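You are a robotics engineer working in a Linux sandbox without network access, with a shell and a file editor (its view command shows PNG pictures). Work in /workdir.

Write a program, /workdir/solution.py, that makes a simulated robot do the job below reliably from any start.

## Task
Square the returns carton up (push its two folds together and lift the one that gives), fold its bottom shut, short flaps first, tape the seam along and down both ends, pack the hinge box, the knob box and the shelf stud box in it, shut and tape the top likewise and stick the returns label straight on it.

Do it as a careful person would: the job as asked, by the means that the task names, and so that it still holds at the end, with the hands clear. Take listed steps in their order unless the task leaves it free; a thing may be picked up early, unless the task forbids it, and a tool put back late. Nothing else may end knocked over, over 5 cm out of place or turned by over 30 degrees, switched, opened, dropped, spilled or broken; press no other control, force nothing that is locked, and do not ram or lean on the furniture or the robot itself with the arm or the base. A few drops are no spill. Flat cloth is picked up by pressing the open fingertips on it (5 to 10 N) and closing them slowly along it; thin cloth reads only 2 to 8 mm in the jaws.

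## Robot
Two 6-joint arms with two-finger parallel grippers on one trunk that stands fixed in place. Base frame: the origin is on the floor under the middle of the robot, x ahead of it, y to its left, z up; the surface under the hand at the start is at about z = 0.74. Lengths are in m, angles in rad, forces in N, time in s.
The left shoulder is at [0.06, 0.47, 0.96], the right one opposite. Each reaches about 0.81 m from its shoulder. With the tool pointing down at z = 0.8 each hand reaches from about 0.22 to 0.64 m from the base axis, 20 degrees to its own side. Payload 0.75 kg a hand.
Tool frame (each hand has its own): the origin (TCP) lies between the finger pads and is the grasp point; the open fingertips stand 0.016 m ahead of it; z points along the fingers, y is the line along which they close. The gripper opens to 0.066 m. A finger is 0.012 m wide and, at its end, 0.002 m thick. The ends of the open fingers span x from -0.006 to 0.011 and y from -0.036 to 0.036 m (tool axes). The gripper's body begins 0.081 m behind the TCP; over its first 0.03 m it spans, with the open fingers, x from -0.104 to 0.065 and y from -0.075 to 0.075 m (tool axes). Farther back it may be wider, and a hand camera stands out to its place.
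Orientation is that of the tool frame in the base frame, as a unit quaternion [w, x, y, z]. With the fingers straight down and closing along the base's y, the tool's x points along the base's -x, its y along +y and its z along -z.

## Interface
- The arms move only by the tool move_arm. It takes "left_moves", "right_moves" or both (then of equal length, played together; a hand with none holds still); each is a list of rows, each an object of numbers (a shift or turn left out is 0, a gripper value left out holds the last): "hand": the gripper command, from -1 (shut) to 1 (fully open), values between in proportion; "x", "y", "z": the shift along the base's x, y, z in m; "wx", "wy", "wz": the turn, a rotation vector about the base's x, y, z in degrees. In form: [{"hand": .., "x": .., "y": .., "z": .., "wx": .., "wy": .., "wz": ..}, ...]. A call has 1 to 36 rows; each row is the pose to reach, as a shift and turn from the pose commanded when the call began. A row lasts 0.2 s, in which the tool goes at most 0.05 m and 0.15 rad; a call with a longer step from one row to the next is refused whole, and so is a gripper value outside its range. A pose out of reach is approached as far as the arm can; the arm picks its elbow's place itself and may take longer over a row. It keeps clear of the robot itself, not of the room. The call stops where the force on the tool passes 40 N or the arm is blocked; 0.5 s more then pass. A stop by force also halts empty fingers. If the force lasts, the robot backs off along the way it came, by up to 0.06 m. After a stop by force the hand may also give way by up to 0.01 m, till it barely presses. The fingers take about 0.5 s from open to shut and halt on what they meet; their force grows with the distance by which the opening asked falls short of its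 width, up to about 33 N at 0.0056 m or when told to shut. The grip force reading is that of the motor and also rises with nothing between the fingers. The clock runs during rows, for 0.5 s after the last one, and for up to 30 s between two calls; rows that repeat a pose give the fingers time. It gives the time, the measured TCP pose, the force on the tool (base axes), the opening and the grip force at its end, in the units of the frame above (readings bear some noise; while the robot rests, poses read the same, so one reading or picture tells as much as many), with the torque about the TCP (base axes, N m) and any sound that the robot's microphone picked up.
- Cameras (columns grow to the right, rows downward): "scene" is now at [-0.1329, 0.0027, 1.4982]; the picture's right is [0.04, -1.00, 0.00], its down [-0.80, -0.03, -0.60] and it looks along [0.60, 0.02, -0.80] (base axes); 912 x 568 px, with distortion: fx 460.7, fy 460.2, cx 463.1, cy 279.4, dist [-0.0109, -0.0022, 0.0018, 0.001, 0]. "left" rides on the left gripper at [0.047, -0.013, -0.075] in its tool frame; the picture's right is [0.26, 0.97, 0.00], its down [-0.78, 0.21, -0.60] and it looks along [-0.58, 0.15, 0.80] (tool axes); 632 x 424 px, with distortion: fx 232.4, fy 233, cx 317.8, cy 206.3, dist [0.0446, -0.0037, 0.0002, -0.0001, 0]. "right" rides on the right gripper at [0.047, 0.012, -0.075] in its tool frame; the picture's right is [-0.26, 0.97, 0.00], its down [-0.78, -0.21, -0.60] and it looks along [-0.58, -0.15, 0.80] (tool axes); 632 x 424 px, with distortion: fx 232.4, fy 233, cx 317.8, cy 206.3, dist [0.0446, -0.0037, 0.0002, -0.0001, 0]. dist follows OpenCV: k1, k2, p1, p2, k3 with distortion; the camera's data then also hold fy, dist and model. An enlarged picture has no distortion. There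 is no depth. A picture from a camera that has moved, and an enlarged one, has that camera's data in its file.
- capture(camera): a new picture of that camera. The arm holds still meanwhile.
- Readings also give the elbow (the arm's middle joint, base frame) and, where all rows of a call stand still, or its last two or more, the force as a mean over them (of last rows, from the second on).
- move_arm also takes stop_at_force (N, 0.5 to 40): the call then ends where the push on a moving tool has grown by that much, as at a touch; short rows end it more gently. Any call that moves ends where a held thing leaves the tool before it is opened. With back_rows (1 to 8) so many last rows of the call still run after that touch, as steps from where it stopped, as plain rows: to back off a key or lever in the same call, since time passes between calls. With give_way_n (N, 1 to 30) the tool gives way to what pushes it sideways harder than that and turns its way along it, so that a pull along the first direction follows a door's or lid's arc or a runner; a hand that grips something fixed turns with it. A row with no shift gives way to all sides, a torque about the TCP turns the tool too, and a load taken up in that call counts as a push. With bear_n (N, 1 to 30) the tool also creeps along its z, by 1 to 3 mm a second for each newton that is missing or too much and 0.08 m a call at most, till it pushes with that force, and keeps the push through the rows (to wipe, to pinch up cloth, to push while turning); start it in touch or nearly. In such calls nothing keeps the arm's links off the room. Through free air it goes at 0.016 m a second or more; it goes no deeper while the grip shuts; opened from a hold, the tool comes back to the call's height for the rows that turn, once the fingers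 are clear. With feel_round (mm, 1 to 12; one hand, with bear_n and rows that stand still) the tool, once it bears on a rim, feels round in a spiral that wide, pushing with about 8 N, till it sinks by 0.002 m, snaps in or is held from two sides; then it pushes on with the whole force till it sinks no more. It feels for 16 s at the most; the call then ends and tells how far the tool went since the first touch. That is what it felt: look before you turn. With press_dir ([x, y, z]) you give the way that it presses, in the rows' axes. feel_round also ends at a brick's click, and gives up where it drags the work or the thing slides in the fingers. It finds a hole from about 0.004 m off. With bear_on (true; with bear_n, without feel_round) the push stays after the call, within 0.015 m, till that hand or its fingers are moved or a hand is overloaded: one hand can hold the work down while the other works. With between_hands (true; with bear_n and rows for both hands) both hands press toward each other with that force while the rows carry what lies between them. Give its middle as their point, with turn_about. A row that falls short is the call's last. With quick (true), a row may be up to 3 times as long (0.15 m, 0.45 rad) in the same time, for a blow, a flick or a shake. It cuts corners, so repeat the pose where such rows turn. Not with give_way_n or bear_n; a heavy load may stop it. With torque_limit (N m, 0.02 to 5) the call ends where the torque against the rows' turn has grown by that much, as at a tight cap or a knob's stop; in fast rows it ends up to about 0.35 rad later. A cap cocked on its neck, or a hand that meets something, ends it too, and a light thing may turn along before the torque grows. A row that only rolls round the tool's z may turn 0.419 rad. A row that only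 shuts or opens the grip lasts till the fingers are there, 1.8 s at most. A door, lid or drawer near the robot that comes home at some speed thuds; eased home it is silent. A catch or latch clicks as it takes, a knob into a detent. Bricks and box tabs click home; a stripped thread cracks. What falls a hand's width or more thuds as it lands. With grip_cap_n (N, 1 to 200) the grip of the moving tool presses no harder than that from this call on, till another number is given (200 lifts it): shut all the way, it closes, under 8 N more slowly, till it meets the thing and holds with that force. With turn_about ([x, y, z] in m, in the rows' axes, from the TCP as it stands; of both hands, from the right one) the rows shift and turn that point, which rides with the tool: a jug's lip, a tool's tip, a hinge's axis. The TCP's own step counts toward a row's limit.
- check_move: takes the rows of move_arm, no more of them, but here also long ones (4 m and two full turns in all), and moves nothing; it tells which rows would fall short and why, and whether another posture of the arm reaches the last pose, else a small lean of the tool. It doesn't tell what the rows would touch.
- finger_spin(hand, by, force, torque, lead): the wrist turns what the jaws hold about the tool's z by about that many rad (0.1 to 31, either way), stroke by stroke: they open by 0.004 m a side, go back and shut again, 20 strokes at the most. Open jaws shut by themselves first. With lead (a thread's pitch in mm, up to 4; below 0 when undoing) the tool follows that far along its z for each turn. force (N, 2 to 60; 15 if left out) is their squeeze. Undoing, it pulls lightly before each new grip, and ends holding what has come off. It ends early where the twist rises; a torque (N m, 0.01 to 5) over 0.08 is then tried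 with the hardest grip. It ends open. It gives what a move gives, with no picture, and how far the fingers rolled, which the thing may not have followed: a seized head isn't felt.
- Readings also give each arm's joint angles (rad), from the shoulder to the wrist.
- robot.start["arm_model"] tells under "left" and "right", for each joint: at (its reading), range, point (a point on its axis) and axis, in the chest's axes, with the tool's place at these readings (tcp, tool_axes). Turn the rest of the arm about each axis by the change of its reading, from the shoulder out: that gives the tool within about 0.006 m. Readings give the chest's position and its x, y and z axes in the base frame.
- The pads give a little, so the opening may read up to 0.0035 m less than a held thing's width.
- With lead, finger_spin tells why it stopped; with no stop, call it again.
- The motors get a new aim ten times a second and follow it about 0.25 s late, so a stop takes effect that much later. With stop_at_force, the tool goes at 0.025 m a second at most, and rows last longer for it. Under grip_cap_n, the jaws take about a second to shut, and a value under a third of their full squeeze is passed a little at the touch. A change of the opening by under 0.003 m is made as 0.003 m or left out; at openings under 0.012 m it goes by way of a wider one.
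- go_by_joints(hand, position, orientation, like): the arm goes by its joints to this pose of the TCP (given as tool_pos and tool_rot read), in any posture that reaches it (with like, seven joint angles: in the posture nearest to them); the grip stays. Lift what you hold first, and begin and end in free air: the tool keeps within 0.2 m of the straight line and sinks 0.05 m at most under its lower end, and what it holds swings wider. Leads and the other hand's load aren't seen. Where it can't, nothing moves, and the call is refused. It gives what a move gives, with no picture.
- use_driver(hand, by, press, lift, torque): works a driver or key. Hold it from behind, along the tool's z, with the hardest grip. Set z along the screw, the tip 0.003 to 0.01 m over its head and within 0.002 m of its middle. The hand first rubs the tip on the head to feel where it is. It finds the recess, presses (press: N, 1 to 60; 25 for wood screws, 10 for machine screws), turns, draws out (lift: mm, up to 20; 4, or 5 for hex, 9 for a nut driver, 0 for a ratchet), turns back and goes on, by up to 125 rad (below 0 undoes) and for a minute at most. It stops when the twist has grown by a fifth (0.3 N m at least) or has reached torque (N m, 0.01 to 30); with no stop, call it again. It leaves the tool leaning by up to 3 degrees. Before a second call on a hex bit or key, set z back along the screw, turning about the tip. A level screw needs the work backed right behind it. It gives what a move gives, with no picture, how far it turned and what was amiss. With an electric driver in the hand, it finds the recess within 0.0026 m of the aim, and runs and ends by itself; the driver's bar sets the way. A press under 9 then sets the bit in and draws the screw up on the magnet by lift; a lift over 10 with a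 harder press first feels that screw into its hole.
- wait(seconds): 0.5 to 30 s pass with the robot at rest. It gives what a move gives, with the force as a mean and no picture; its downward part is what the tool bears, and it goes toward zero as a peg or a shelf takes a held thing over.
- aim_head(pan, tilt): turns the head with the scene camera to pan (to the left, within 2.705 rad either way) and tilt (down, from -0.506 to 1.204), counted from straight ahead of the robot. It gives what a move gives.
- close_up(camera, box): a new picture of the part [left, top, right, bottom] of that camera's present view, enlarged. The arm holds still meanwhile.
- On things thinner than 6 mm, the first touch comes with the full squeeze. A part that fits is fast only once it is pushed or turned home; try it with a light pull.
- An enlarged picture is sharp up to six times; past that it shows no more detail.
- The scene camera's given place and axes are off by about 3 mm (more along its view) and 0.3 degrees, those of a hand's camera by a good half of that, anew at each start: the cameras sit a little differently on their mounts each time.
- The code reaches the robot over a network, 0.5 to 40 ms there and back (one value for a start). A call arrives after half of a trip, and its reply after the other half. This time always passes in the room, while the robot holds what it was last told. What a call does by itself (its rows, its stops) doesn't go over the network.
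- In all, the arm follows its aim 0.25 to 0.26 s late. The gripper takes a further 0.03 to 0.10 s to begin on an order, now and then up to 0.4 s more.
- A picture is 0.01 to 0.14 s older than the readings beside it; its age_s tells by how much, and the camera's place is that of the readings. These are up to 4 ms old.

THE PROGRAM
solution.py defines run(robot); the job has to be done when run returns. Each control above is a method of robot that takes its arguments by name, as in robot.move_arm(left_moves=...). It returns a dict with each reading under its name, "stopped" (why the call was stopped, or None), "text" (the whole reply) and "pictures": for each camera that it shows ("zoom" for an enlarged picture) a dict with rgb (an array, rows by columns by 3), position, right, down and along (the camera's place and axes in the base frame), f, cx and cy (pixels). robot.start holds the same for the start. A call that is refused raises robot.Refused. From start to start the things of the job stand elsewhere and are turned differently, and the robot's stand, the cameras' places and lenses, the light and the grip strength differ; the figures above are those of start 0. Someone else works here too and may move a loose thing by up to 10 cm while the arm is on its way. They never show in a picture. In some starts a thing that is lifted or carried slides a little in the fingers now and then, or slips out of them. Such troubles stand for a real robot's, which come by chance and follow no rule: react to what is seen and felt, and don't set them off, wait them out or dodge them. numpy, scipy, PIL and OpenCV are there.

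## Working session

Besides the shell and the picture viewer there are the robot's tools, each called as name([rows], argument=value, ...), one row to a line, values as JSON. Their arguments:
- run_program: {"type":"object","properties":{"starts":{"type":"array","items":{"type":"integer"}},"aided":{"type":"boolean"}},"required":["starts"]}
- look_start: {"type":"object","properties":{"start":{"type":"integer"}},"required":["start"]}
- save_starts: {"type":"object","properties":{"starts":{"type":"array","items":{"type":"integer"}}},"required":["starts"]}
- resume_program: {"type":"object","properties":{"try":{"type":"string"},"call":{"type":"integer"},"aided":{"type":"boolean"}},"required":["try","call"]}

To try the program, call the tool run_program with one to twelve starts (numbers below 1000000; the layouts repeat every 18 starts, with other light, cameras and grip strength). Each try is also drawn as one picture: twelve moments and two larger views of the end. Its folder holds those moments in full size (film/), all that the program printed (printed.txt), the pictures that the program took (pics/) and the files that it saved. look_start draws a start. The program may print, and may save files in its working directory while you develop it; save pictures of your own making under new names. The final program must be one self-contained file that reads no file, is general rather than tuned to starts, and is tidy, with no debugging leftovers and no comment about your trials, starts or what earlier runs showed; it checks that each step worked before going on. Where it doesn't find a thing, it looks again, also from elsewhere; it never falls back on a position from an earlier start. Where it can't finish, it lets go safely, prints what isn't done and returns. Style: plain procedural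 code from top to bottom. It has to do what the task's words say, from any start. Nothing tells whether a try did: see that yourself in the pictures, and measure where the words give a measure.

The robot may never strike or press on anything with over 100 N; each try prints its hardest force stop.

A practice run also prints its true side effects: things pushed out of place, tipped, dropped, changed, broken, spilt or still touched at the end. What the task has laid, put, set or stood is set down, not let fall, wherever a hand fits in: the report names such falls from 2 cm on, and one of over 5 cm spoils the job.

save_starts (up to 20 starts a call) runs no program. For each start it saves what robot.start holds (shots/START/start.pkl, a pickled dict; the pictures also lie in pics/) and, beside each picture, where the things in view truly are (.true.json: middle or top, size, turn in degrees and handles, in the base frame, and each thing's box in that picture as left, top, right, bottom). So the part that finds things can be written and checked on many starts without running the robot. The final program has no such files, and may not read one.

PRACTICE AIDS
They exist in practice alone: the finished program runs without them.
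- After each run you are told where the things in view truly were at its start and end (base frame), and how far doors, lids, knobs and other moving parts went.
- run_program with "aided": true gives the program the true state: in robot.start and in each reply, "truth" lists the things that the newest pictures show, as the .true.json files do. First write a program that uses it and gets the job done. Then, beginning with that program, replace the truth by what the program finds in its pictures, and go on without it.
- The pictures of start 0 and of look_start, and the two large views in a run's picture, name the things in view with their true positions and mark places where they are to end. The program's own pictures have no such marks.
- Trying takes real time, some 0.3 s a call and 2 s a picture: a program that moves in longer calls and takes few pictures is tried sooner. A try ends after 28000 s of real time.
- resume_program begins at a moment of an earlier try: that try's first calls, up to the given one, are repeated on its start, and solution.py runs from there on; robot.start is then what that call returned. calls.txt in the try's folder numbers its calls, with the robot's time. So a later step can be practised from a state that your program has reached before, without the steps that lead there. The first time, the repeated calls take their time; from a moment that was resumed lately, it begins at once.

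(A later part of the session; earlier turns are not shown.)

```bash
cd /workdir && cat src/d_places.py src/e_find.py src/f_boxes.py
```

```text
# ---------------------------------------------------------- places to work
# For a carton over the origin with its seam at some heading, each to_... function gives what a step needs:
# the poses of the left hand, those of the right hand, points that the carton and the tape gun take up,
# and how far behind the table's near edge the carton's middle has to lie.

PLACES = np.array([(x, y, 0) for x in np.arange(0.31, 0.52, 0.01) for y in np.arange(-0.3, 0.1, 0.01)])
SEAM_YAWS = (-10, 0, -20, 10, -30)
SETBACK = {BOTTOM_UP: 0.115, UPRIGHT: 0.085}
LYING, BOTTOM, TOP = Z * TABLE, Z * BOTTOM_UP, Z * UPRIGHT


def footprint(yaw, half_long=HALF_LONG, half_wide=HALF_WIDE):
    return [heading(yaw) * a * half_long + heading(yaw + 90) * b * half_wide + Z * 0.75
            for a in np.linspace(-1, 1, 7) for b in np.linspace(-1, 1, 5)]


def to_drag(yaw):
    return [dragging('left', vec(0.4, -0.2, TABLE) - heading(yaw) * 0.13, 45)], [], footprint(yaw, 0.185, 0.125), 0.06


def to_square(yaw):
    left, right = zip(at_folds(LYING, yaw, 0.022), at_folds(LYING, yaw, 0, 40), at_folds(LYING, yaw, 0, 88))
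    pinch = on_flap(upper_hinge(LYING, yaw, 48), yaw, 45, 0.6)
    return left, right + (pinch, shifted(pinch, -0.03 * pinch[1][:, 2])), footprint(yaw, 0.185, 0.125), 0.06


def to_stand(yaw):
    left, right = short_flap_pinch(BOTTOM, yaw, 48, 15, 0.6)
    return [left], [right] + standing_up(BOTTOM, 48), footprint(yaw, 0.165, 0.07), 0.09


def to_fold_short(yaw):
    pairs = [short_flap_pinch(BOTTOM, yaw, skew, 10, -1) for skew in (90, 143)] + short_bottom_folds(BOTTOM, yaw)
    return (*zip(*pairs), footprint(yaw), 0.1)


def to_turn(z, shut):
    disc = [point for yaw in range(0, 180, 30) for point in footprint(yaw)]
    return lambda yaw: (*zip(*turning_round(Z * z, shut)), disc, SETBACK[z])


def to_tape(z):
    def needs(yaw):
        poses = [taping(Z * z, yaw, *spot) for spot in ((-0.015, 0.012), (0.14, 0.03), (0.14, -0.05))]
        gun = hand_points(poses, gun_load())[:, len(GRIPPER) + len(FINGERS):].reshape(-1, 3)
        return [holding_seam(Z * z, yaw, 0)], poses, footprint(yaw) + list(gun), SETBACK[z]
    return needs


def to_shut_bottom(yaw):
    left, right = zip(*long_bottom_folds(BOTTOM, yaw))
    hold, tape, solid, setback = to_tape(BOTTOM_UP)(yaw)
    return list(left) + hold, list(right) + tape, solid, setback


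def to_lift(yaw):
    return (*zip(*flipping(BOTTOM, TOP, yaw)[:2]), footprint(yaw), 0.11)


def to_pack(yaw):
    left, right = zip(*flipping(BOTTOM, TOP, yaw)[1:], *spreading(TOP, yaw), *short_top_folds(TOP, yaw),
                      *long_top_folds(TOP, yaw))
    boxes = tuple(in_carton(TOP, yaw, *spot) for spot in ((0.03, -0.01, 0), (-0.034, -0.01, 0), (0, 0, 0.125)))
    legs = [heading(yaw) * 0.17 * cos(a) + heading(yaw + 90) * side * HALF_WIDE + Z * (0.937 + 0.17 * sin(a))
            for a in (-40, -20, 0, 20) for side in (-1, 1)]
    hold, tape, solid, setback = to_tape(UPRIGHT)(yaw)
    return left + boxes, right + tuple(tape), solid + legs, setback


def to_label(yaw):
    spot, u = label_spot(TOP, yaw), heading(yaw)
    return ([holding_label(spot - u * back + Z * above, yaw, 20, -1) for back, above in ((0.055, 0.08), (0.085, 0.01))],
            [dabbing(spot + u * along, yaw) for along in (-0.043, 0.04)], footprint(yaw), 0.085)


def margin(needs, yaw, blocks, places):
    left, right, solid, setback = needs(yaw)
    return np.min([clearance(np.array(solid), blocks, places), places[:, 0] - S['near edge'] - setback]
                  + [ease(hand, poses, blocks, places) for hand, poses in zip(HANDS, (left, right)) if poses], axis=0)


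def choose(needs, yaws, here, blocks):
    """The place near here and the heading that suit a step best, and the margin that they leave."""
    best = None
    for rank, yaw in enumerate(yaws):
        margins = margin(needs, yaw, blocks, PLACES)
        scores = np.minimum(margins, 0.025) - 0.05 * np.linalg.norm(PLACES - here * FLAT, axis=1) - 0.001 * rank
        if best is None or scores.max() > best[0]:
            best = scores.max(), PLACES[scores.argmax()], yaw, margins[scores.argmax()]
    return best[1:]


def suits(needs, O, yaw, best):
    """Whether the step can as well be done where the carton is."""
    return margin(needs, yaw, obstacles('carton'), (O * FLAT)[None])[0] > min(0.012, best - 0.006)


def plan_work():
    """Notes the room that the work on the carton will take, so that the boxes can be kept out of it."""
    blocks = obstacles('carton', *BOXES)
    here, yaw = S['carton']
    cloud = []
    for needs, yaws in ((to_square, (-90, -80, -100)), (to_stand, [-90]), (to_fold_short, [-90]),
                        (to_turn(BOTTOM_UP, False), [0]), (to_shut_bottom, SEAM_YAWS), (to_turn(BOTTOM_UP, True), [0]),
                        (to_pack, SEAM_YAWS)):
        here, yaw, _ = choose(needs, yaws, here, blocks)
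        left, right, solid, _ = needs(yaw)
        cloud += [here + solid, here + hand_points(list(left) + list(right)).reshape(-1, 3)]
    S['work room'] = np.vstack(cloud)
    S['packing place'] = here, yaw


# ---------------------------------------------------------- keeping track

def face(pan, tilt=0.9):
    if S.get('gaze') != (pan, tilt):
        call('aim_head', pan=pan, tilt=tilt)
        S['gaze'] = pan, tilt
    return look()


def search(what, finder):
    """Looks for a thing from the head; if need be with the empty hands out of the way and from other angles."""
    found = finder(face(-0.1))
    if found:
        return found
    stand_clear([hand for hand in HANDS if not S['busy'][hand]])
    for gaze in ((-0.1, 0.95), (-0.5, 0.9), (0.3, 0.9), (-0.1, 0.7)):
        found = finder(face(*gaze))
        if found:
            face(-0.1)
            return found
    raise RuntimeError('I cannot find ' + what)


def see(what, finder, place):
    """Finds a thing in an enlarged view of where it was, else by a search."""
    if what in S:
        found = finder(look_close(place(S[what]), 0.3))
        if found and np.linalg.norm(place(found) - place(S[what])) < 0.06:
            S[what] = found
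            return found
    found = search('the ' + what, finder)
    S[what] = finder(look_close(place(found), 0.3)) or found
    return S[what]


def box_block(name, centre, yaw):
    return block(centre, yaw, *BOXES[name][1:3], TABLE + BOXES[name][3])


def see_box(name):
    centre, yaw = see(name, lambda picture: find_box(picture, name), lambda found: found[0])
    S['blocks'][name] = [box_block(name, centre, yaw)]
    return centre, yaw


def see_label():
    centre, yaw = see('label', find_label, lambda found: found[0])
    S['blocks']['feeder'] = [block(centre + heading(yaw) * 0.026, yaw, 0.12, 0.118, LABEL_HEIGHT),
                             block(centre, yaw, LABEL_LONG, LABEL_WIDE, LABEL_HEIGHT)]
    return centre, yaw


def see_gun():
    found = see('tape gun', find_gun, lambda found: lying_gun(*found)[0])
    middle, R = lying_gun(*found)
    S['blocks']['gun'] = [block(middle + R @ spot, found[2], length, width, TABLE + 0.058) for spot, length, width in (
        (ROLL, 0.1, 0.1), (vec(-0.09, -0.0175, 0), 0.13, 0.024), (vec(0.11, -0.035, 0), 0.09, 0.06))]
    return found


def see_carton(parts, z, rest=(), steps=(), stiffness=0.0):
    """Finds the carton by a model of it; gives the model's values after x, y and yaw."""
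    O, yaw = S['carton']

    def finder(picture):
        values, match = find_carton(picture, parts, (O[0], O[1], yaw, *rest), (0.01, 0.01, 4, *steps), stiffness)
        return match > 0.82 and list(values)

    x, y, yaw, *rest = finder(look_close(at_height(O, z + 0.03), 0.46)) or search('the carton', finder)
    corners = parts(x, y, yaw, *rest).reshape(-1, 3)
    size = np.ptp(corners @ turn(Z, yaw), axis=0)
    S['carton'] = vec(x, y, z), yaw
    S['blocks']['carton'] = [block((x, y), yaw, size[0], size[1], corners[:, 2].max() + 0.004)]
    return rest


def see_flat():
    see_carton(lambda x, y, yaw: lying_panels(x, y, yaw, 2), TABLE)
    return S['carton']


def see_tube(skew):
    """Finds the carton on its feet with all flaps open; gives the angle between its walls and its short flaps' bends."""
    skew, *flaps = see_carton(lambda *values: standing_panels(BOTTOM_UP, *values), BOTTOM_UP, (skew, 0, 0, 0, 0),
                              (8, 10, 10, 10, 10), vec(0, 0, 0, 0, 1, 1, 1, 1) * 0.001)
    return skew, flaps[2:]


def see_standing():
    """Finds the squared carton, whose upper flaps stand about as noted (long ones, short ones)."""
    z, (long, short) = S['carton'][0][2], S['flaps']
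    if min(long, short) >= 90:
        see_carton(lambda x, y, yaw: standing_panels(z, x, y, yaw, 90, 90, 90, 90, 90), z)
    else:
        see_carton(lambda x, y, yaw, *flaps: standing_panels(z, x, y, yaw, 90, *flaps), z, (long, long, short, short),
                   (10, 10, 10, 10), vec(0, 0, 0, 1, 1, 1, 1) * 0.001)
    return S['carton']


def survey():
    stand_clear()
    S['near edge'], S['left edge'], S['blocks']['leaflet'] = search('the table', find_table)
    see_label()
    S['gun home'] = see_gun()
    for name in BOXES:
        see_box(name)
    card = search('the carton', lambda picture: patches(morph(picture['card'], cv2.MORPH_OPEN, 3), 1))[0]
    S['carton'] = on_level(S['scene view'], middle_of(card), TABLE), -90
    see_flat()
    see_flat()
    plan_work()


# --------------------------------------------------------------- the boxes

def persist(action, *arguments, tries=3):
    """Runs an action that starts from what it sees; after trouble, lets go and runs it anew."""
    for left in range(tries - 1, -1, -1):
        try:
            return action(*arguments)
        except RuntimeError as trouble:
            if not left:
                raise
            print('Trying again, because', trouble)
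            let_go()


def require(condition, trouble):
    if not condition:
        raise RuntimeError(trouble)


def box_grasp(hand, name, centre, yaw, blocks, leans=(16,)):
    """The margin, heading and lean of the best grasp on a box."""
    options = [(heading(yaw + back), lean) for lean in leans for back in (0, 180)]
    grip = jaws(BOXES[name][2] + 0.02)
    room, best = easiest(hand, [[on_box(centre, way, lean, above, grip) for above in (0, 0.06)]
                                for way, lean in options], blocks)
    return (room, *options[best])


def take_box(hand, name, way, lean):
    """Picks a box up, aiming by the hand's own camera."""
    centre, yaw = S[name]
    _, length, width, height = BOXES[name]
    grip_width = jaws(width + 0.02)
    travel(**{hand: on_box(centre, way, lean, 0.06, 1)})
    for above in (0.04, None):
        found = find_box(look(hand), name)
        require(found and np.linalg.norm(found[0] - centre) < 0.035, 'the %s is not under the hand' % name)
        centre, way = found[0], heading(bearing(way) + wrap(found[1] - bearing(way), 180))
        if above:
            move(**{hand: on_box(centre, way, lean, above, 1)})
            settle([hand])
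    move(**{hand: [on_box(centre, way, lean, above, grip_width) for above in (0.035, 0)]}, speed=0.08)
    require(lag(hand)[2] > -0.016, 'a finger has landed on the ' + name)
    settle([hand])
    grip([hand], -1, 15)
    require(0.022 < opening(hand) < 0.06, 'the fingers have missed the ' + name)
    p, R, _ = measured(hand)
    S['load'][hand] = (cuboid(centre, turn(Z, bearing(way)), vec(length, width, height)) - p) @ R
    S['busy'][hand] = name
    del S['blocks'][name]
    require(move(**{hand: raised(hand, aim(hand), 0.05)}, speed=0.12), 'the %s has slipped' % name)


def set_down(hand, pose):
    """Lowers the held box from just above the pose until it stands, and opens the fingers a little."""
    name = S['busy'][hand]
    move(**{hand: shifted(pose, Z * 0.022)}, speed=0.1)
    settle([hand])
    require(opening(hand) > 0.022 and press([hand], -Z, 0.005, 0.04), 'the %s has not come to stand' % name)
    grip([hand], jaws(opening(hand) + 0.012))
    S['busy'][hand], S['load'][hand] = None, ()


def out_of_the_way(name, centre, yaw):
    """Whether a box may stay: clear of the work, and in the left hand's reach for packing."""
    blocks = obstacles(name, 'carton') + [block(*S['packing place'], 0.24, 0.3, 0.92)]
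    return (distance(S['work room'], [box_block(name, centre, yaw)]).min() > 0.015
            and box_grasp('left', name, centre, yaw, blocks)[0] > 0.006)


def parking_place(hand, name, lean):
    """Where to put a box, as (middle, heading): out of the way if this hand can do that, else within the left's reach."""
    spots = np.array([(x, y, 0) for x in np.arange(S['near edge'] + 0.06, 0.6, 0.02)
                      for y in np.arange(-0.16, S['left edge'] - 0.06, 0.02)])
    blocks, best = obstacles(name), (0, None)
    room = S['work room'][S['work room'][:, 2] < TABLE + 0.06]
    beside = np.min(np.linalg.norm(spots[:, None, :2] - room[:, :2], axis=2), axis=1) - 0.06
    for yaw in range(-150, 181, 30):
        way = heading(yaw)
        later = [ease('left', [on_box(0 * Z, s * way, 16, above, 1) for above in (0, 0.06)], blocks, spots) for s in (1, -1)]
        margins = np.min([ease(hand, [on_box(0 * Z, way, lean, above, 1) for above in (0, 0.06)], blocks, spots),
                          np.max(later, axis=0), clearance(np.array(footprint(yaw, 0.06, 0.05)), blocks, spots)], axis=0)
        scores = (np.where(margins > 0.004, 1 + np.minimum(margins, 0.025) + np.minimum(beside, 0.03), 0)
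                  - 0.02 * np.linalg.norm(spots - S[name][0] * FLAT, axis=1))
        best = max(best, (scores.max(), (spots[scores.argmax()], way)), key=lambda found: found[0])
    return best[1]


def drag_box(name):
    """Slides a box that no hand can grasp to where one can, with a fingertip on its top."""
    centre, yaw = S[name]
    top, blocks = at_height(centre, TABLE + BOXES[name][3]), obstacles(name)
    body = footprint(yaw, BOXES[name][1] / 2, BOXES[name][2] / 2) + centre * FLAT
    for by in (heading(a) * far for far in (0.03, 0.05, 0.08, 0.11) for a in range(180, 540, 30)):
        if (clearance(body, blocks, np.outer((0.4, 0.7, 1), by)).min() > 0.003 and centre[0] + by[0] > S['near edge'] + 0.03
                and max(box_grasp(hand, name, centre + by, yaw, blocks, (16, 35, 50))[0] for hand in HANDS) > 0.012):
            for hand, lean in ((hand, lean) for lean in (20, 40, 60) for hand in HANDS):
                way = [dragging(hand, top + shift, lean) for shift in (Z * 0.03, 0 * Z, by)]
                if ease(hand, way, blocks)[0] > 0.003:
                    travel(**{hand: way[0]})
                    require(press([hand], -Z, 0.009), 'the fingertip has missed the ' + name)
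                    nudge([hand], by, speed=0.04)
                    nudge([hand], Z * 0.04)
                    return hand
    raise RuntimeError('no hand can get at the ' + name)


def shift_box(name):
    """Moves a box one step toward a place where it may stay."""
    centre, yaw = see_box(name)
    for hand in HANDS:
        room, way, lean = box_grasp(hand, name, centre, yaw, obstacles(name), (16, 35, 50))
        place = room > 0.004 and parking_place(hand, name, lean)
        if place:
            take_box(hand, name, way, lean)
            travel(**{hand: on_box(*place, lean, 0.05, None)}, exact=False)
            set_down(hand, on_box(*place, lean, 0, None))
            S[name] = at_height(place[0], centre[2]), bearing(place[1])
            S['blocks'][name] = [box_block(name, *S[name])]
            move(**{hand: raised(hand, aim(hand), 0.06)})
            break
    else:
        hand = drag_box(name)
    stand_clear([hand])
    see_box(name)


def clear_boxes():
    """Moves the boxes that are in the way or hard to reach, those first that are easiest to take."""
    for _ in range(8):
        names = [name for name in BOXES if not out_of_the_way(name, *S[name])]
        if not names:
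            return
        persist(shift_box, max(names, key=lambda name: box_grasp('left', name, *S[name], obstacles(name), (16, 35, 50))[0]))
```

```bash
cd /workdir && cat src/g_bottom.py src/h_tape.py src/z_run.py; cat dev/harness.py; cat b.sh
```

```text
# ------------------------------------------------- squaring and the bottom

def drag_flat(goal, goal_yaw):
    """Slides the flat carton with a fingertip of each hand, or of the right alone if the left cannot reach."""
    F, yaw = S['carton']
    blocks, ways = obstacles('carton'), {}
    for hand in HANDS:
        options = [[dragging(hand, F + (goal - F) * k * FLAT - heading(yaw + (goal_yaw - yaw) * k) * along * SIDE[hand]
                             + Z * 0.008, lean) for k in np.linspace(0, 1, 4)]
                   for lean in (20, 35, 50, 62) for along in (0.11, 0.15, 0.06)]
        room, best = easiest(hand, options, blocks)
        if room > 0.003:
            ways[hand] = options[best]
    if len(ways) < 2:
        hand = 'left' if 'left' in ways else 'right'
        options = [[dragging(hand, F + (goal - F) * k * FLAT + Z * 0.008, lean) for k in (0, 0.8)] for lean in (20, 35, 50, 62)]
        ways = {hand: options[easiest(hand, options, blocks)[1]]}
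    travel(**{hand: shifted(way[0], Z * 0.025) for hand, way in ways.items()})
    require(press(list(ways), -Z, 0.011), 'the fingertips have not met the flat carton')
    move(**{hand: [shifted(pose, aim(hand)[0] - way[0][0]) for pose in way[1:]] for hand, way in ways.items()}, speed=0.06)
    nudge(list(ways), Z * 0.05)
    S['carton'] = at_height(goal, TABLE), goal_yaw if len(ways) == 2 else yaw


def place_flat():
    F, yaw = see_flat()
    goal, goal_yaw, best = choose(to_square, (-90, -80, -100), F, obstacles('carton'))
    for _ in range(5):
        if suits(to_square, F, yaw, best) and abs(yaw + 90) < 18:
            return
        drag_flat(goal, goal_yaw)
        F, yaw = see_flat()


def fold_span():
    """How far the fingertips of the two hands are apart."""
    tips = [p + R @ TIP for p, R, _ in map(measured, HANDS)]
    return np.linalg.norm(tips[0] - tips[1])


def push_folds():
    """Pushes the two folds together and lifts the right one, until the carton opens into a tube."""
    place_flat()
    F, yaw = S['carton']
    u = heading(yaw)
    travel(*[shifted(pose, Z * 0.028) for pose in at_folds(F, yaw, 0.022)])
    require(press(HANDS, -Z, 0.005), 'the fingertips have not met the table')
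    move(aim('left', u * 0.028), aim('right', -u * 0.04), speed=0.05)
    move(right=aim('right', Z * 0.085 - u * 0.016), speed=0.06)
    span = fold_span()
    for _ in range(20):
        forces = [vec(*S['reading'][hand + '_contact_force']) for hand in HANDS]
        relief = (forces[0] - u * (forces[0] @ u) - Z * 7) * 0.0003
        if fold_span() < span - 0.01 or not move(aim('left', u * 0.002 + relief), aim('right', Z * 0.001 - u * 0.004),
                                                 speed=0.012):
            break
    move(aim('left', (0.008 - lag('left') @ u) * u), aim('right', (-0.012 - lag('right') @ u) * u), speed=0.05)
    (left, R, _), (right, _, _) = measured('left'), measured('right')
    F = at_height(left + R @ TIP + u * 0.185, TABLE)
    F += heading(yaw + 90) * ((right - left) @ heading(yaw + 90))
    S['trim']['left'] = S['command']['left'][0] - at_folds(F, yaw, 0)[0][0], S['trim']['left'][1]
    S['trim']['right'] = -u * 0.008, S['trim']['right'][1]
    require(move_both([at_folds(F, yaw, 0, skew) for skew in (42, 55, 70, 80, 88)], speed=0.05), 'the folds do not give')
    call('wait', seconds=20)
    move(aim('left', Z * 0.05 - u * 0.04), [at_folds(F, yaw, 0.005, skew)[1] for skew in (70, 55)]
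         + [at_folds(F, yaw, 0.04, 45)[1]], speed=0.08)
    S['carton'] = F, yaw
    require(see_lying(48) > 28, 'the carton has stayed flat')


def see_lying(skew):
    return see_carton(lambda x, y, yaw, skew: lying_panels(*(vec(x, y, 0) + heading(yaw) * 0.075 * (cos(skew) - 1))[:2], yaw, skew),
                      TABLE, (skew,), (10,))[0]


def stand_up():
    """Lifts the lying tube by its upper bottom flap and stands it on its top flaps."""
    stand_clear(['left'])
    skew = see_lying(48)
    F, yaw = S['carton']
    O = choose(to_stand, [-90], F, obstacles('carton'))[0] + BOTTOM
    hinge = upper_hinge(F, yaw, skew)
    pinch = on_flap(hinge, yaw, 45, 0.8)
    over_edge = hinge - heading(yaw + 90) * 0.058 + Z * 0.004, pinch[1], 0.8
    travel(right=shifted(over_edge, -0.045 * pinch[1][:, 2] - heading(yaw + 90) * 0.01))
    move(right=over_edge, speed=0.08)
    move(right=[on_flap(hinge, yaw, 20, -1)[:1] + (pinch[1], -1)] + [gripping(pinch, -1)] * 4, speed=0.04, grip_cap_n=20)
    way = standing_up(O, skew)
    half = (pinch[0] + way[0][0]) / 2 + Z * 0.01, part_turn(pinch[1], way[0][1], 0.5), -1
    require(move(right=[half] + way, speed=0.08), 'the tube has caught on something')
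    grip(['right'], 0.3)
    move(right=raised('right', aim('right'), 0.05))
    S['carton'], S['skew'] = (O, -90), skew
    stand_clear(['right'])


def make_square():
    """Pinches both short flaps and bends the walls past square, by more than they spring back.

    The tube is left a shade over square: from there it cannot sag back under the push on its flaps.
    """
    spring, rest = 60, 93
    skew, bends = see_tube(S['skew'])
    goal, _, best = choose(to_fold_short, [-90], S['carton'][0], obstacles('carton'))
    for _ in range(6):
        O, yaw = S['carton']
        if abs(skew - rest - 0.5) < 3 and suits(to_fold_short, O, yaw, best):
            return
        pair = short_flap_pinch(O, yaw, skew, 12, 0.5, bends)
        travel(*[shifted(pose, Z * 0.048) for pose in pair])
        move_both([pair], speed=0.08)
        landed = min(lag(hand)[2] for hand in HANDS) < -0.02
        if not landed:
            grip(HANDS, -1)
        held = not landed and min(opening(hand) for hand in HANDS) > 0.001
        if held:
            bend = lambda *angles: move_both([short_flap_pinch(goal + BOTTOM + Z * 0.005, -90, angle, 3, -1)
                                              for angle in angles], speed=0.1)
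            if skew < rest - 2.5:
                require(bend((skew + 90) / 2, 90, 90 + spring / 2, 90 + spring), 'the walls do not give')
                call('wait', seconds=15)
                bend(90 + spring / 2)
                spring = min(spring + 6, 70)
            bend(rest)
            nudge(HANDS, -Z * 0.007)
            S['carton'], skew = (goal + BOTTOM, -90), rest
        grip(HANDS, 0.3)
        move(*[raised(hand, aim(hand), 0.05) for hand in HANDS])
        stand_clear()
        skew, bends = see_tube(skew)
    require(abs(skew - 90) < 7, 'the carton does not stay square')


def fold_short_bottom():
    O, yaw = S['carton']
    folds = short_bottom_folds(O, yaw)
    travel(*[shifted(pose, Z * 0.04) for pose in folds[0]])
    require(move_both(folds, speed=0.07), 'the short flaps do not give')
    call('wait', seconds=30)
    move_both([folding(O, heading(yaw), 0.11, *stage) for stage in ((100, 0.04, 38), (70, 0.045, 38), (35, 0.06, 38),
                                                                    (-10, 0.08, 38), (-40, 0.1, 38))], speed=0.1)
    S['flaps'] = 0, 90


def stroke(by, over, goal):
    """Squeezes the carton between two fingertips, slides it to over, turns it there and slides it to goal."""
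    O, yaw = S['carton']
    shut = min(S['flaps']) >= 90
    normal = max((yaw + 90 * k for k in range(-8, 9) if 35 < yaw + 90 * k < 145),
                 key=lambda a: abs(np.clip(a + by, min(a, 42), max(a, 138)) - a) - 0.01 * abs(a - 90))
    part = np.clip(normal + by, min(normal, 42), max(normal, 138)) - normal
    goal = goal if abs(part - by) < 1 else over
    squeeze = -0.009 if shut else -0.006
    stages = ([(O, 0, squeeze)] + [(over, part * k, squeeze) for k in np.linspace(0, 1, 2 + int(abs(part) / 12))]
              + [(goal, part, squeeze), (goal, part, 0.025)])
    travel(*turning(O, yaw, normal, 0.022, shut))
    require(move_both([turning(at_height(place, O[2]), yaw + a, normal + a, gap, shut) for place, a, gap in stages],
                      speed=0.08), 'the carton does not slide')
    S['carton'] = at_height(goal, O[2]), yaw + part


def arrange(needs, yaws, extra=0):
    """Slides and turns the standing carton until it suits a step; extra turns it end for end on the way."""
    O, yaw = see_standing()
    blocks = obstacles('carton')
    over = choose(to_turn(O[2], min(S['flaps']) >= 90), [0], O, blocks)[0]
    goal, goal_yaw, best = choose(needs, yaws, O, blocks)
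    goal_yaw += extra + 180 * np.floor((yaw - goal_yaw + 100) / 180)
    for _ in range(8):
        if abs(goal_yaw - yaw) < (25 if len(yaws) > 1 else 6) and suits(needs, O, wrap(yaw, 180), best):
            break
        stroke(goal_yaw - yaw, over if abs(goal_yaw - yaw) > 30 else (O + goal) / 2, goal)
        O, yaw = see_standing()
    require(abs(goal_yaw - yaw) < 30, 'the carton does not turn')
    S['carton'] = O, wrap(yaw, 180)
    return S['carton']


def hold_seam():
    """With both long flaps under the hands, the left takes them over and the right leaves."""
    O, yaw = S['carton']
    move(left=[on_lid(O, yaw, -0.03, 0.025, 0.003, 'left', 1), holding_seam(O, yaw, 0.007), holding_seam(O, yaw, -0.014)],
         right=aim('right', heading(yaw) * 0.03), speed=0.05)
    move(right=aim('right', Z * 0.06 - heading(yaw + 90) * 0.05))
    S['flaps'], S['busy']['left'] = (90, 90), 'seam'


def fold_long_bottom():
    O, yaw = arrange(to_shut_bottom, SEAM_YAWS)
    folds = long_bottom_folds(O, yaw)
    travel(*folds[0])
    move_both(folds[:4], speed=0.06)
    require(max(lag(hand) @ heading(yaw - 90 * SIDE[hand]) for hand in HANDS) < 0.016, 'the long flaps jam')
    require(move_both(folds[4:], speed=0.06), 'the long flaps jam')
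    hold_seam()
    see_standing()


# ---------------------------------------------------------------- the tape

def gun_way(gun):
    """The way of rolling this gun upright that suits the right arm."""
    ways = [rolling_up(gun, swerve) for swerve in (-30, -45, -15, -60, 0)]
    return ways[easiest('right', ways, obstacles('gun'))[1]]


def carry_gun(poses, **options):
    require(move(right=poses, **options) and opening('right') > 0.01, 'the tape gun has slipped or caught')


def take_gun():
    gun = see_gun()
    way = gun_way(gun)
    travel(right=gripping(shifted(way[0], Z * 0.07), 0.4))
    move(right=gripping(way[0], 0.4), speed=0.07)
    require(lag('right')[2] > -0.018, 'a finger has landed on the tape gun')
    settle(['right'])
    grip(['right'], -1)
    require(0.011 < opening('right') < 0.024, 'the fingers have missed the handle of the tape gun')
    S['busy']['right'], S['load']['right'] = 'tape gun', gun_load()
    del S['blocks']['gun']
    carry_gun(way[1:], spin=24)


def put_gun_back():
    way = gun_way(S['gun home'])
    travel(right=way[-1])
    carry_gun([shifted(pose, Z * 0.002) for pose in way[-2::-1]], speed=0.08, spin=24)
    grip(['right'], 0.4)
    S['busy']['right'], S['load']['right'] = None, ()
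    nudge(['right'], Z * 0.08)
    stand_clear(['right'])
    see_gun()


def let_go():
    for hand in HANDS:
        move(**{hand: [aim(hand, grip=1)] * 3 + [raised(hand, aim(hand), 0.06)]})
        S['busy'][hand], S['load'][hand] = None, ()
    stand_clear()


def run(robot):
    start_up(robot)


# ---- development harness ----
import pickle as _pk, base64 as _b64, zlib as _zl, time as _tm, traceback as _tb
np.set_printoptions(precision=3, suppress=True, linewidth=200)
T = {}; _LOG = {}; _PICS = []; V = {'n': _BASE, 'verbose': 0, 'keep': 0}
class _Spy:
    def __init__(s, robot): s._r = robot; s.start = robot.start; s.Refused = robot.Refused
    def __getattr__(s, name):
        f = getattr(s._r, name)
        def g(**kw):
            r = f(**kw); V['n'] += 1; V['last'] = r
            if 'truth' in r: T.clear(); T.update({t['name']: t for t in r['truth']}); V.setdefault('all', {}).update(T)
            if name in ('capture', 'close_up') and V['keep']:
                _PICS.append((V['n'], list(r['pictures'].values())[0], dict(T), {k: v for k, v in S.items() if k in ('carton', 'flaps', 'wood', 'gun in hand', 'command', 'trim', 'near edge', 'left edge')}, {k: v for k, v in S['reading'].items() if k not in ('pictures', 'truth')}))
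            if r.get('sound') and 'none' not in str(r['sound']).lower(): print('   SOUND #%d' % V['n'], r['sound'])
            if name == 'move_arm':
                if r['stopped']: print('   STOP #%d' % V['n'], r['stopped'])
                for line in r['text'].split('\n'):
                    if 'short by' in line: print('   SHORT #%d' % V['n'], line[:260])
                if V['verbose']: S['reading'] = r; V['show'] = 1
            return r
        return g
def hands(tag=''):
    r = S['reading']; s = '   %s #%d' % (tag, V['n'])
    for h in HANDS: s += ' %s%s lag%s F%s o%.0f' % (h[0], measured(h)[0], np.round(lag(h) * 1000).astype(int), np.round(r[h + '_contact_force']).astype(int), opening(h) * 1000)
    print(s)
def true_carton():
    c = T.get('returns carton'); w = [(k, T['returns carton %s wall' % k]) for k in ('left', 'right', 'back') if 'returns carton %s wall' % k in T]
    if not c or not w: return None
    th = 180 - w[0][1]['now'] if w[0][0] == 'back' else w[0][1]['now']
    u = heading(c['yaw']); t = unit(-vec(*w[0][1]['axis'])); u = unit(u - t * (u @ t)); n = np.cross(u, t)
    return vec(*c['centre']) + 0.00175 * n + 0.075 * (cos(th) * u + sin(th) * n), bearing(u), t, th
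def cs():
    c = true_carton()
    s = 'O%s y%.1f t%s th%.1f ' % (c[0], c[1], np.round(c[2], 1), c[3]) if c else ' '.join('w%.1f' % f['now'] for k, f in T.items() if 'left wall' in k) + ' '
    for k, f in sorted(T.items()):
        if 'flap' in k and abs(f['now']) > 3: s += '%s=%.0f ' % (''.join(w[0] for w in k.split()[2:4]), f['now'])
    return s
def mark(tag=''):
    d = {k: v for k, v in S.items() if k != 'robot' and not k.endswith(' view')}
    d['reading'] = {k: v for k, v in S['reading'].items() if k not in ('pictures', 'truth')}
    if 'scene view' in S: d['scene view'] = {k: (v.shape if k == 'rgb' else v) for k, v in S['scene view'].items() if k == 'rgb' or np.size(v) < 10}
    _LOG[V['n']] = _pk.dumps(d); print('MARK %d %s t=%.0f real=%.0f %s' % (V['n'], tag, S['reading']['t'], _tm.time() - V['t0'], cs()))
def _after(name, report):
    if name not in globals(): return
    f = globals()[name]
    def g(*a, **k):
        r = f(*a, **k)
        try: report(r, *a, **k)
        except Exception as e: print('   (monitor %s: %r)' % (name, e))
        return r
    g.__name__ = name; globals()[name] = g
def _err(name, c, yaw, off=0):
    t = T.get(name)
    return '%s %.0f' % (c[:2], yaw) + (' err %s %.1f' % (np.round((c[:2] - t['centre'][:2]) * 1000), wrap(yaw - t['yaw'] - off, 180)) if t else ' no truth')
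def _carton_report(r, *a, **k):
    c = true_carton(); O, yaw = S['carton']
    print('   carton #%d %s %.1f %s m%.2f' % (V['n'], O[:2], yaw, np.round(r), V.get('match', 0)), 'err %s %.1f' % (np.round((O - c[0])[:2] * 1000), wrap(yaw - c[1], 180)) if c else '', cs().split(']')[-1])
def _move_report(r, *a, **k):
    if V.pop('show', 0): hands(cs().split(']')[-1] if V['verbose'] > 1 else '')
    for h in HANDS:
        q = S['reading'][h + '_joint angles']
        if (q[5] < -0.05) != V.get('back' + h, False): V['back' + h] = q[5] < -0.05; print('   wrist', h, 'bent back' if q[5] < -0.05 else 'usual', '#%d' % V['n'])
_after('move', _move_report)
_after('find_carton', lambda r, *a, **k: V.update(match=r[1]))
_after('see_carton', _carton_report)
_after('see_box', lambda r, name: print('   %s #%d' % (name, V['n']), _err(name, *r)))
_after('see_label', lambda r: print('   label', _err('returns label', *r, 90)))
_after('see_gun', lambda r: print('   gun', _err('blue tape gun', vec(*r[:2]), r[2]), r[3]))
_after('choose', lambda r, needs, *a: V.get('quiet') or print('   choose', needs.__qualname__.split('.')[0], r[0][:2], r[1], '%.0f' % (r[2] * 1000)))
_after('take_box', lambda r, hand, name, way, lean: (hands('took %s %.0f %d' % (name, bearing(way), lean)), name in T and print('      box-tip', np.round(measured(hand)[1].T @ (T[name]['centre'] - measured(hand)[0] - measured(hand)[1] @ TIP) * 1000), T[name]['tilt'])))
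_plan = plan_work
def plan_work(): V['quiet'] = 1; _plan(); V['quiet'] = 0
for _n in _TRACE.split(): _after(_n, lambda r, *a, _n=_n, **k: mark(_n))
def blank(): call('close_up', camera='scene', box=[0, 0, 64, 40])
def peek(size=0.4, point=None): look_close(S['carton'][0] + Z * 0.03 if point is None else point, size)
_run = run
def run(robot):
    spy = _Spy(robot); V['t0'] = _tm.time()
    try:
        if not _STATE and not _PLAN: return _run(spy)
        if _STATE:
            S.update(_pk.loads(_zl.decompress(_b64.b64decode(_STATE)))); S['robot'] = spy
            S['scene view']['rgb'] = np.zeros(S['scene view']['rgb'], np.uint8)
        else: start_up(spy)
        exec(_PLAN, globals())
    except Exception: print(''.join(_tb.format_exc().splitlines(True)[-9:])); hands('at error'); mark('error')
    finally:
        _pk.dump(_LOG, open('states.pkl', 'wb'))
        if _PICS: _pk.dump(_PICS, open('pics.pkl', 'wb'))
        blank()
#!/bin/bash
# b.sh [-r rundir call] 'plan code'  : dev build (src + harness);  b.sh final : the real program
cd /workdir
if [ "$1" = "final" ]; then cat src/*.py > solution.py; python3 -m py_compile solution.py && echo built final; exit; fi
python3 - "$@" <<'P'
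import sys,pickle,base64,zlib,glob
a=sys.argv[1:]; B=0; ST=''
if a and a[0]=='-r':
    B=int(a[2]); ST=base64.b64encode(zlib.compress(pickle.load(open(glob.glob('runs/%s*'%a[1])[0]+'/states.pkl','rb'))[B])).decode(); a=a[3:]
trace='survey shift_box drag_flat push_folds stand_up make_square fold_short_bottom arrange fold_long_bottom take_gun tape_wall tape_top put_gun_back tape_seam turn_over spread_flaps pack_box fold_short_top fold_long_top take_label stick_label'
src=''.join(open(f).read() for f in sorted(glob.glob('src/*.py')))
open('solution.py','w').write(src+'\n_BASE = %d; _STATE = %r; _PLAN = %r; _TRACE = %r\n'%(B,ST,a[0] if a else '',trace)+open('dev/harness.py').read())
P
python3 -c "exec(open('solution.py').read())" && python3 tools/names.py && echo built
```

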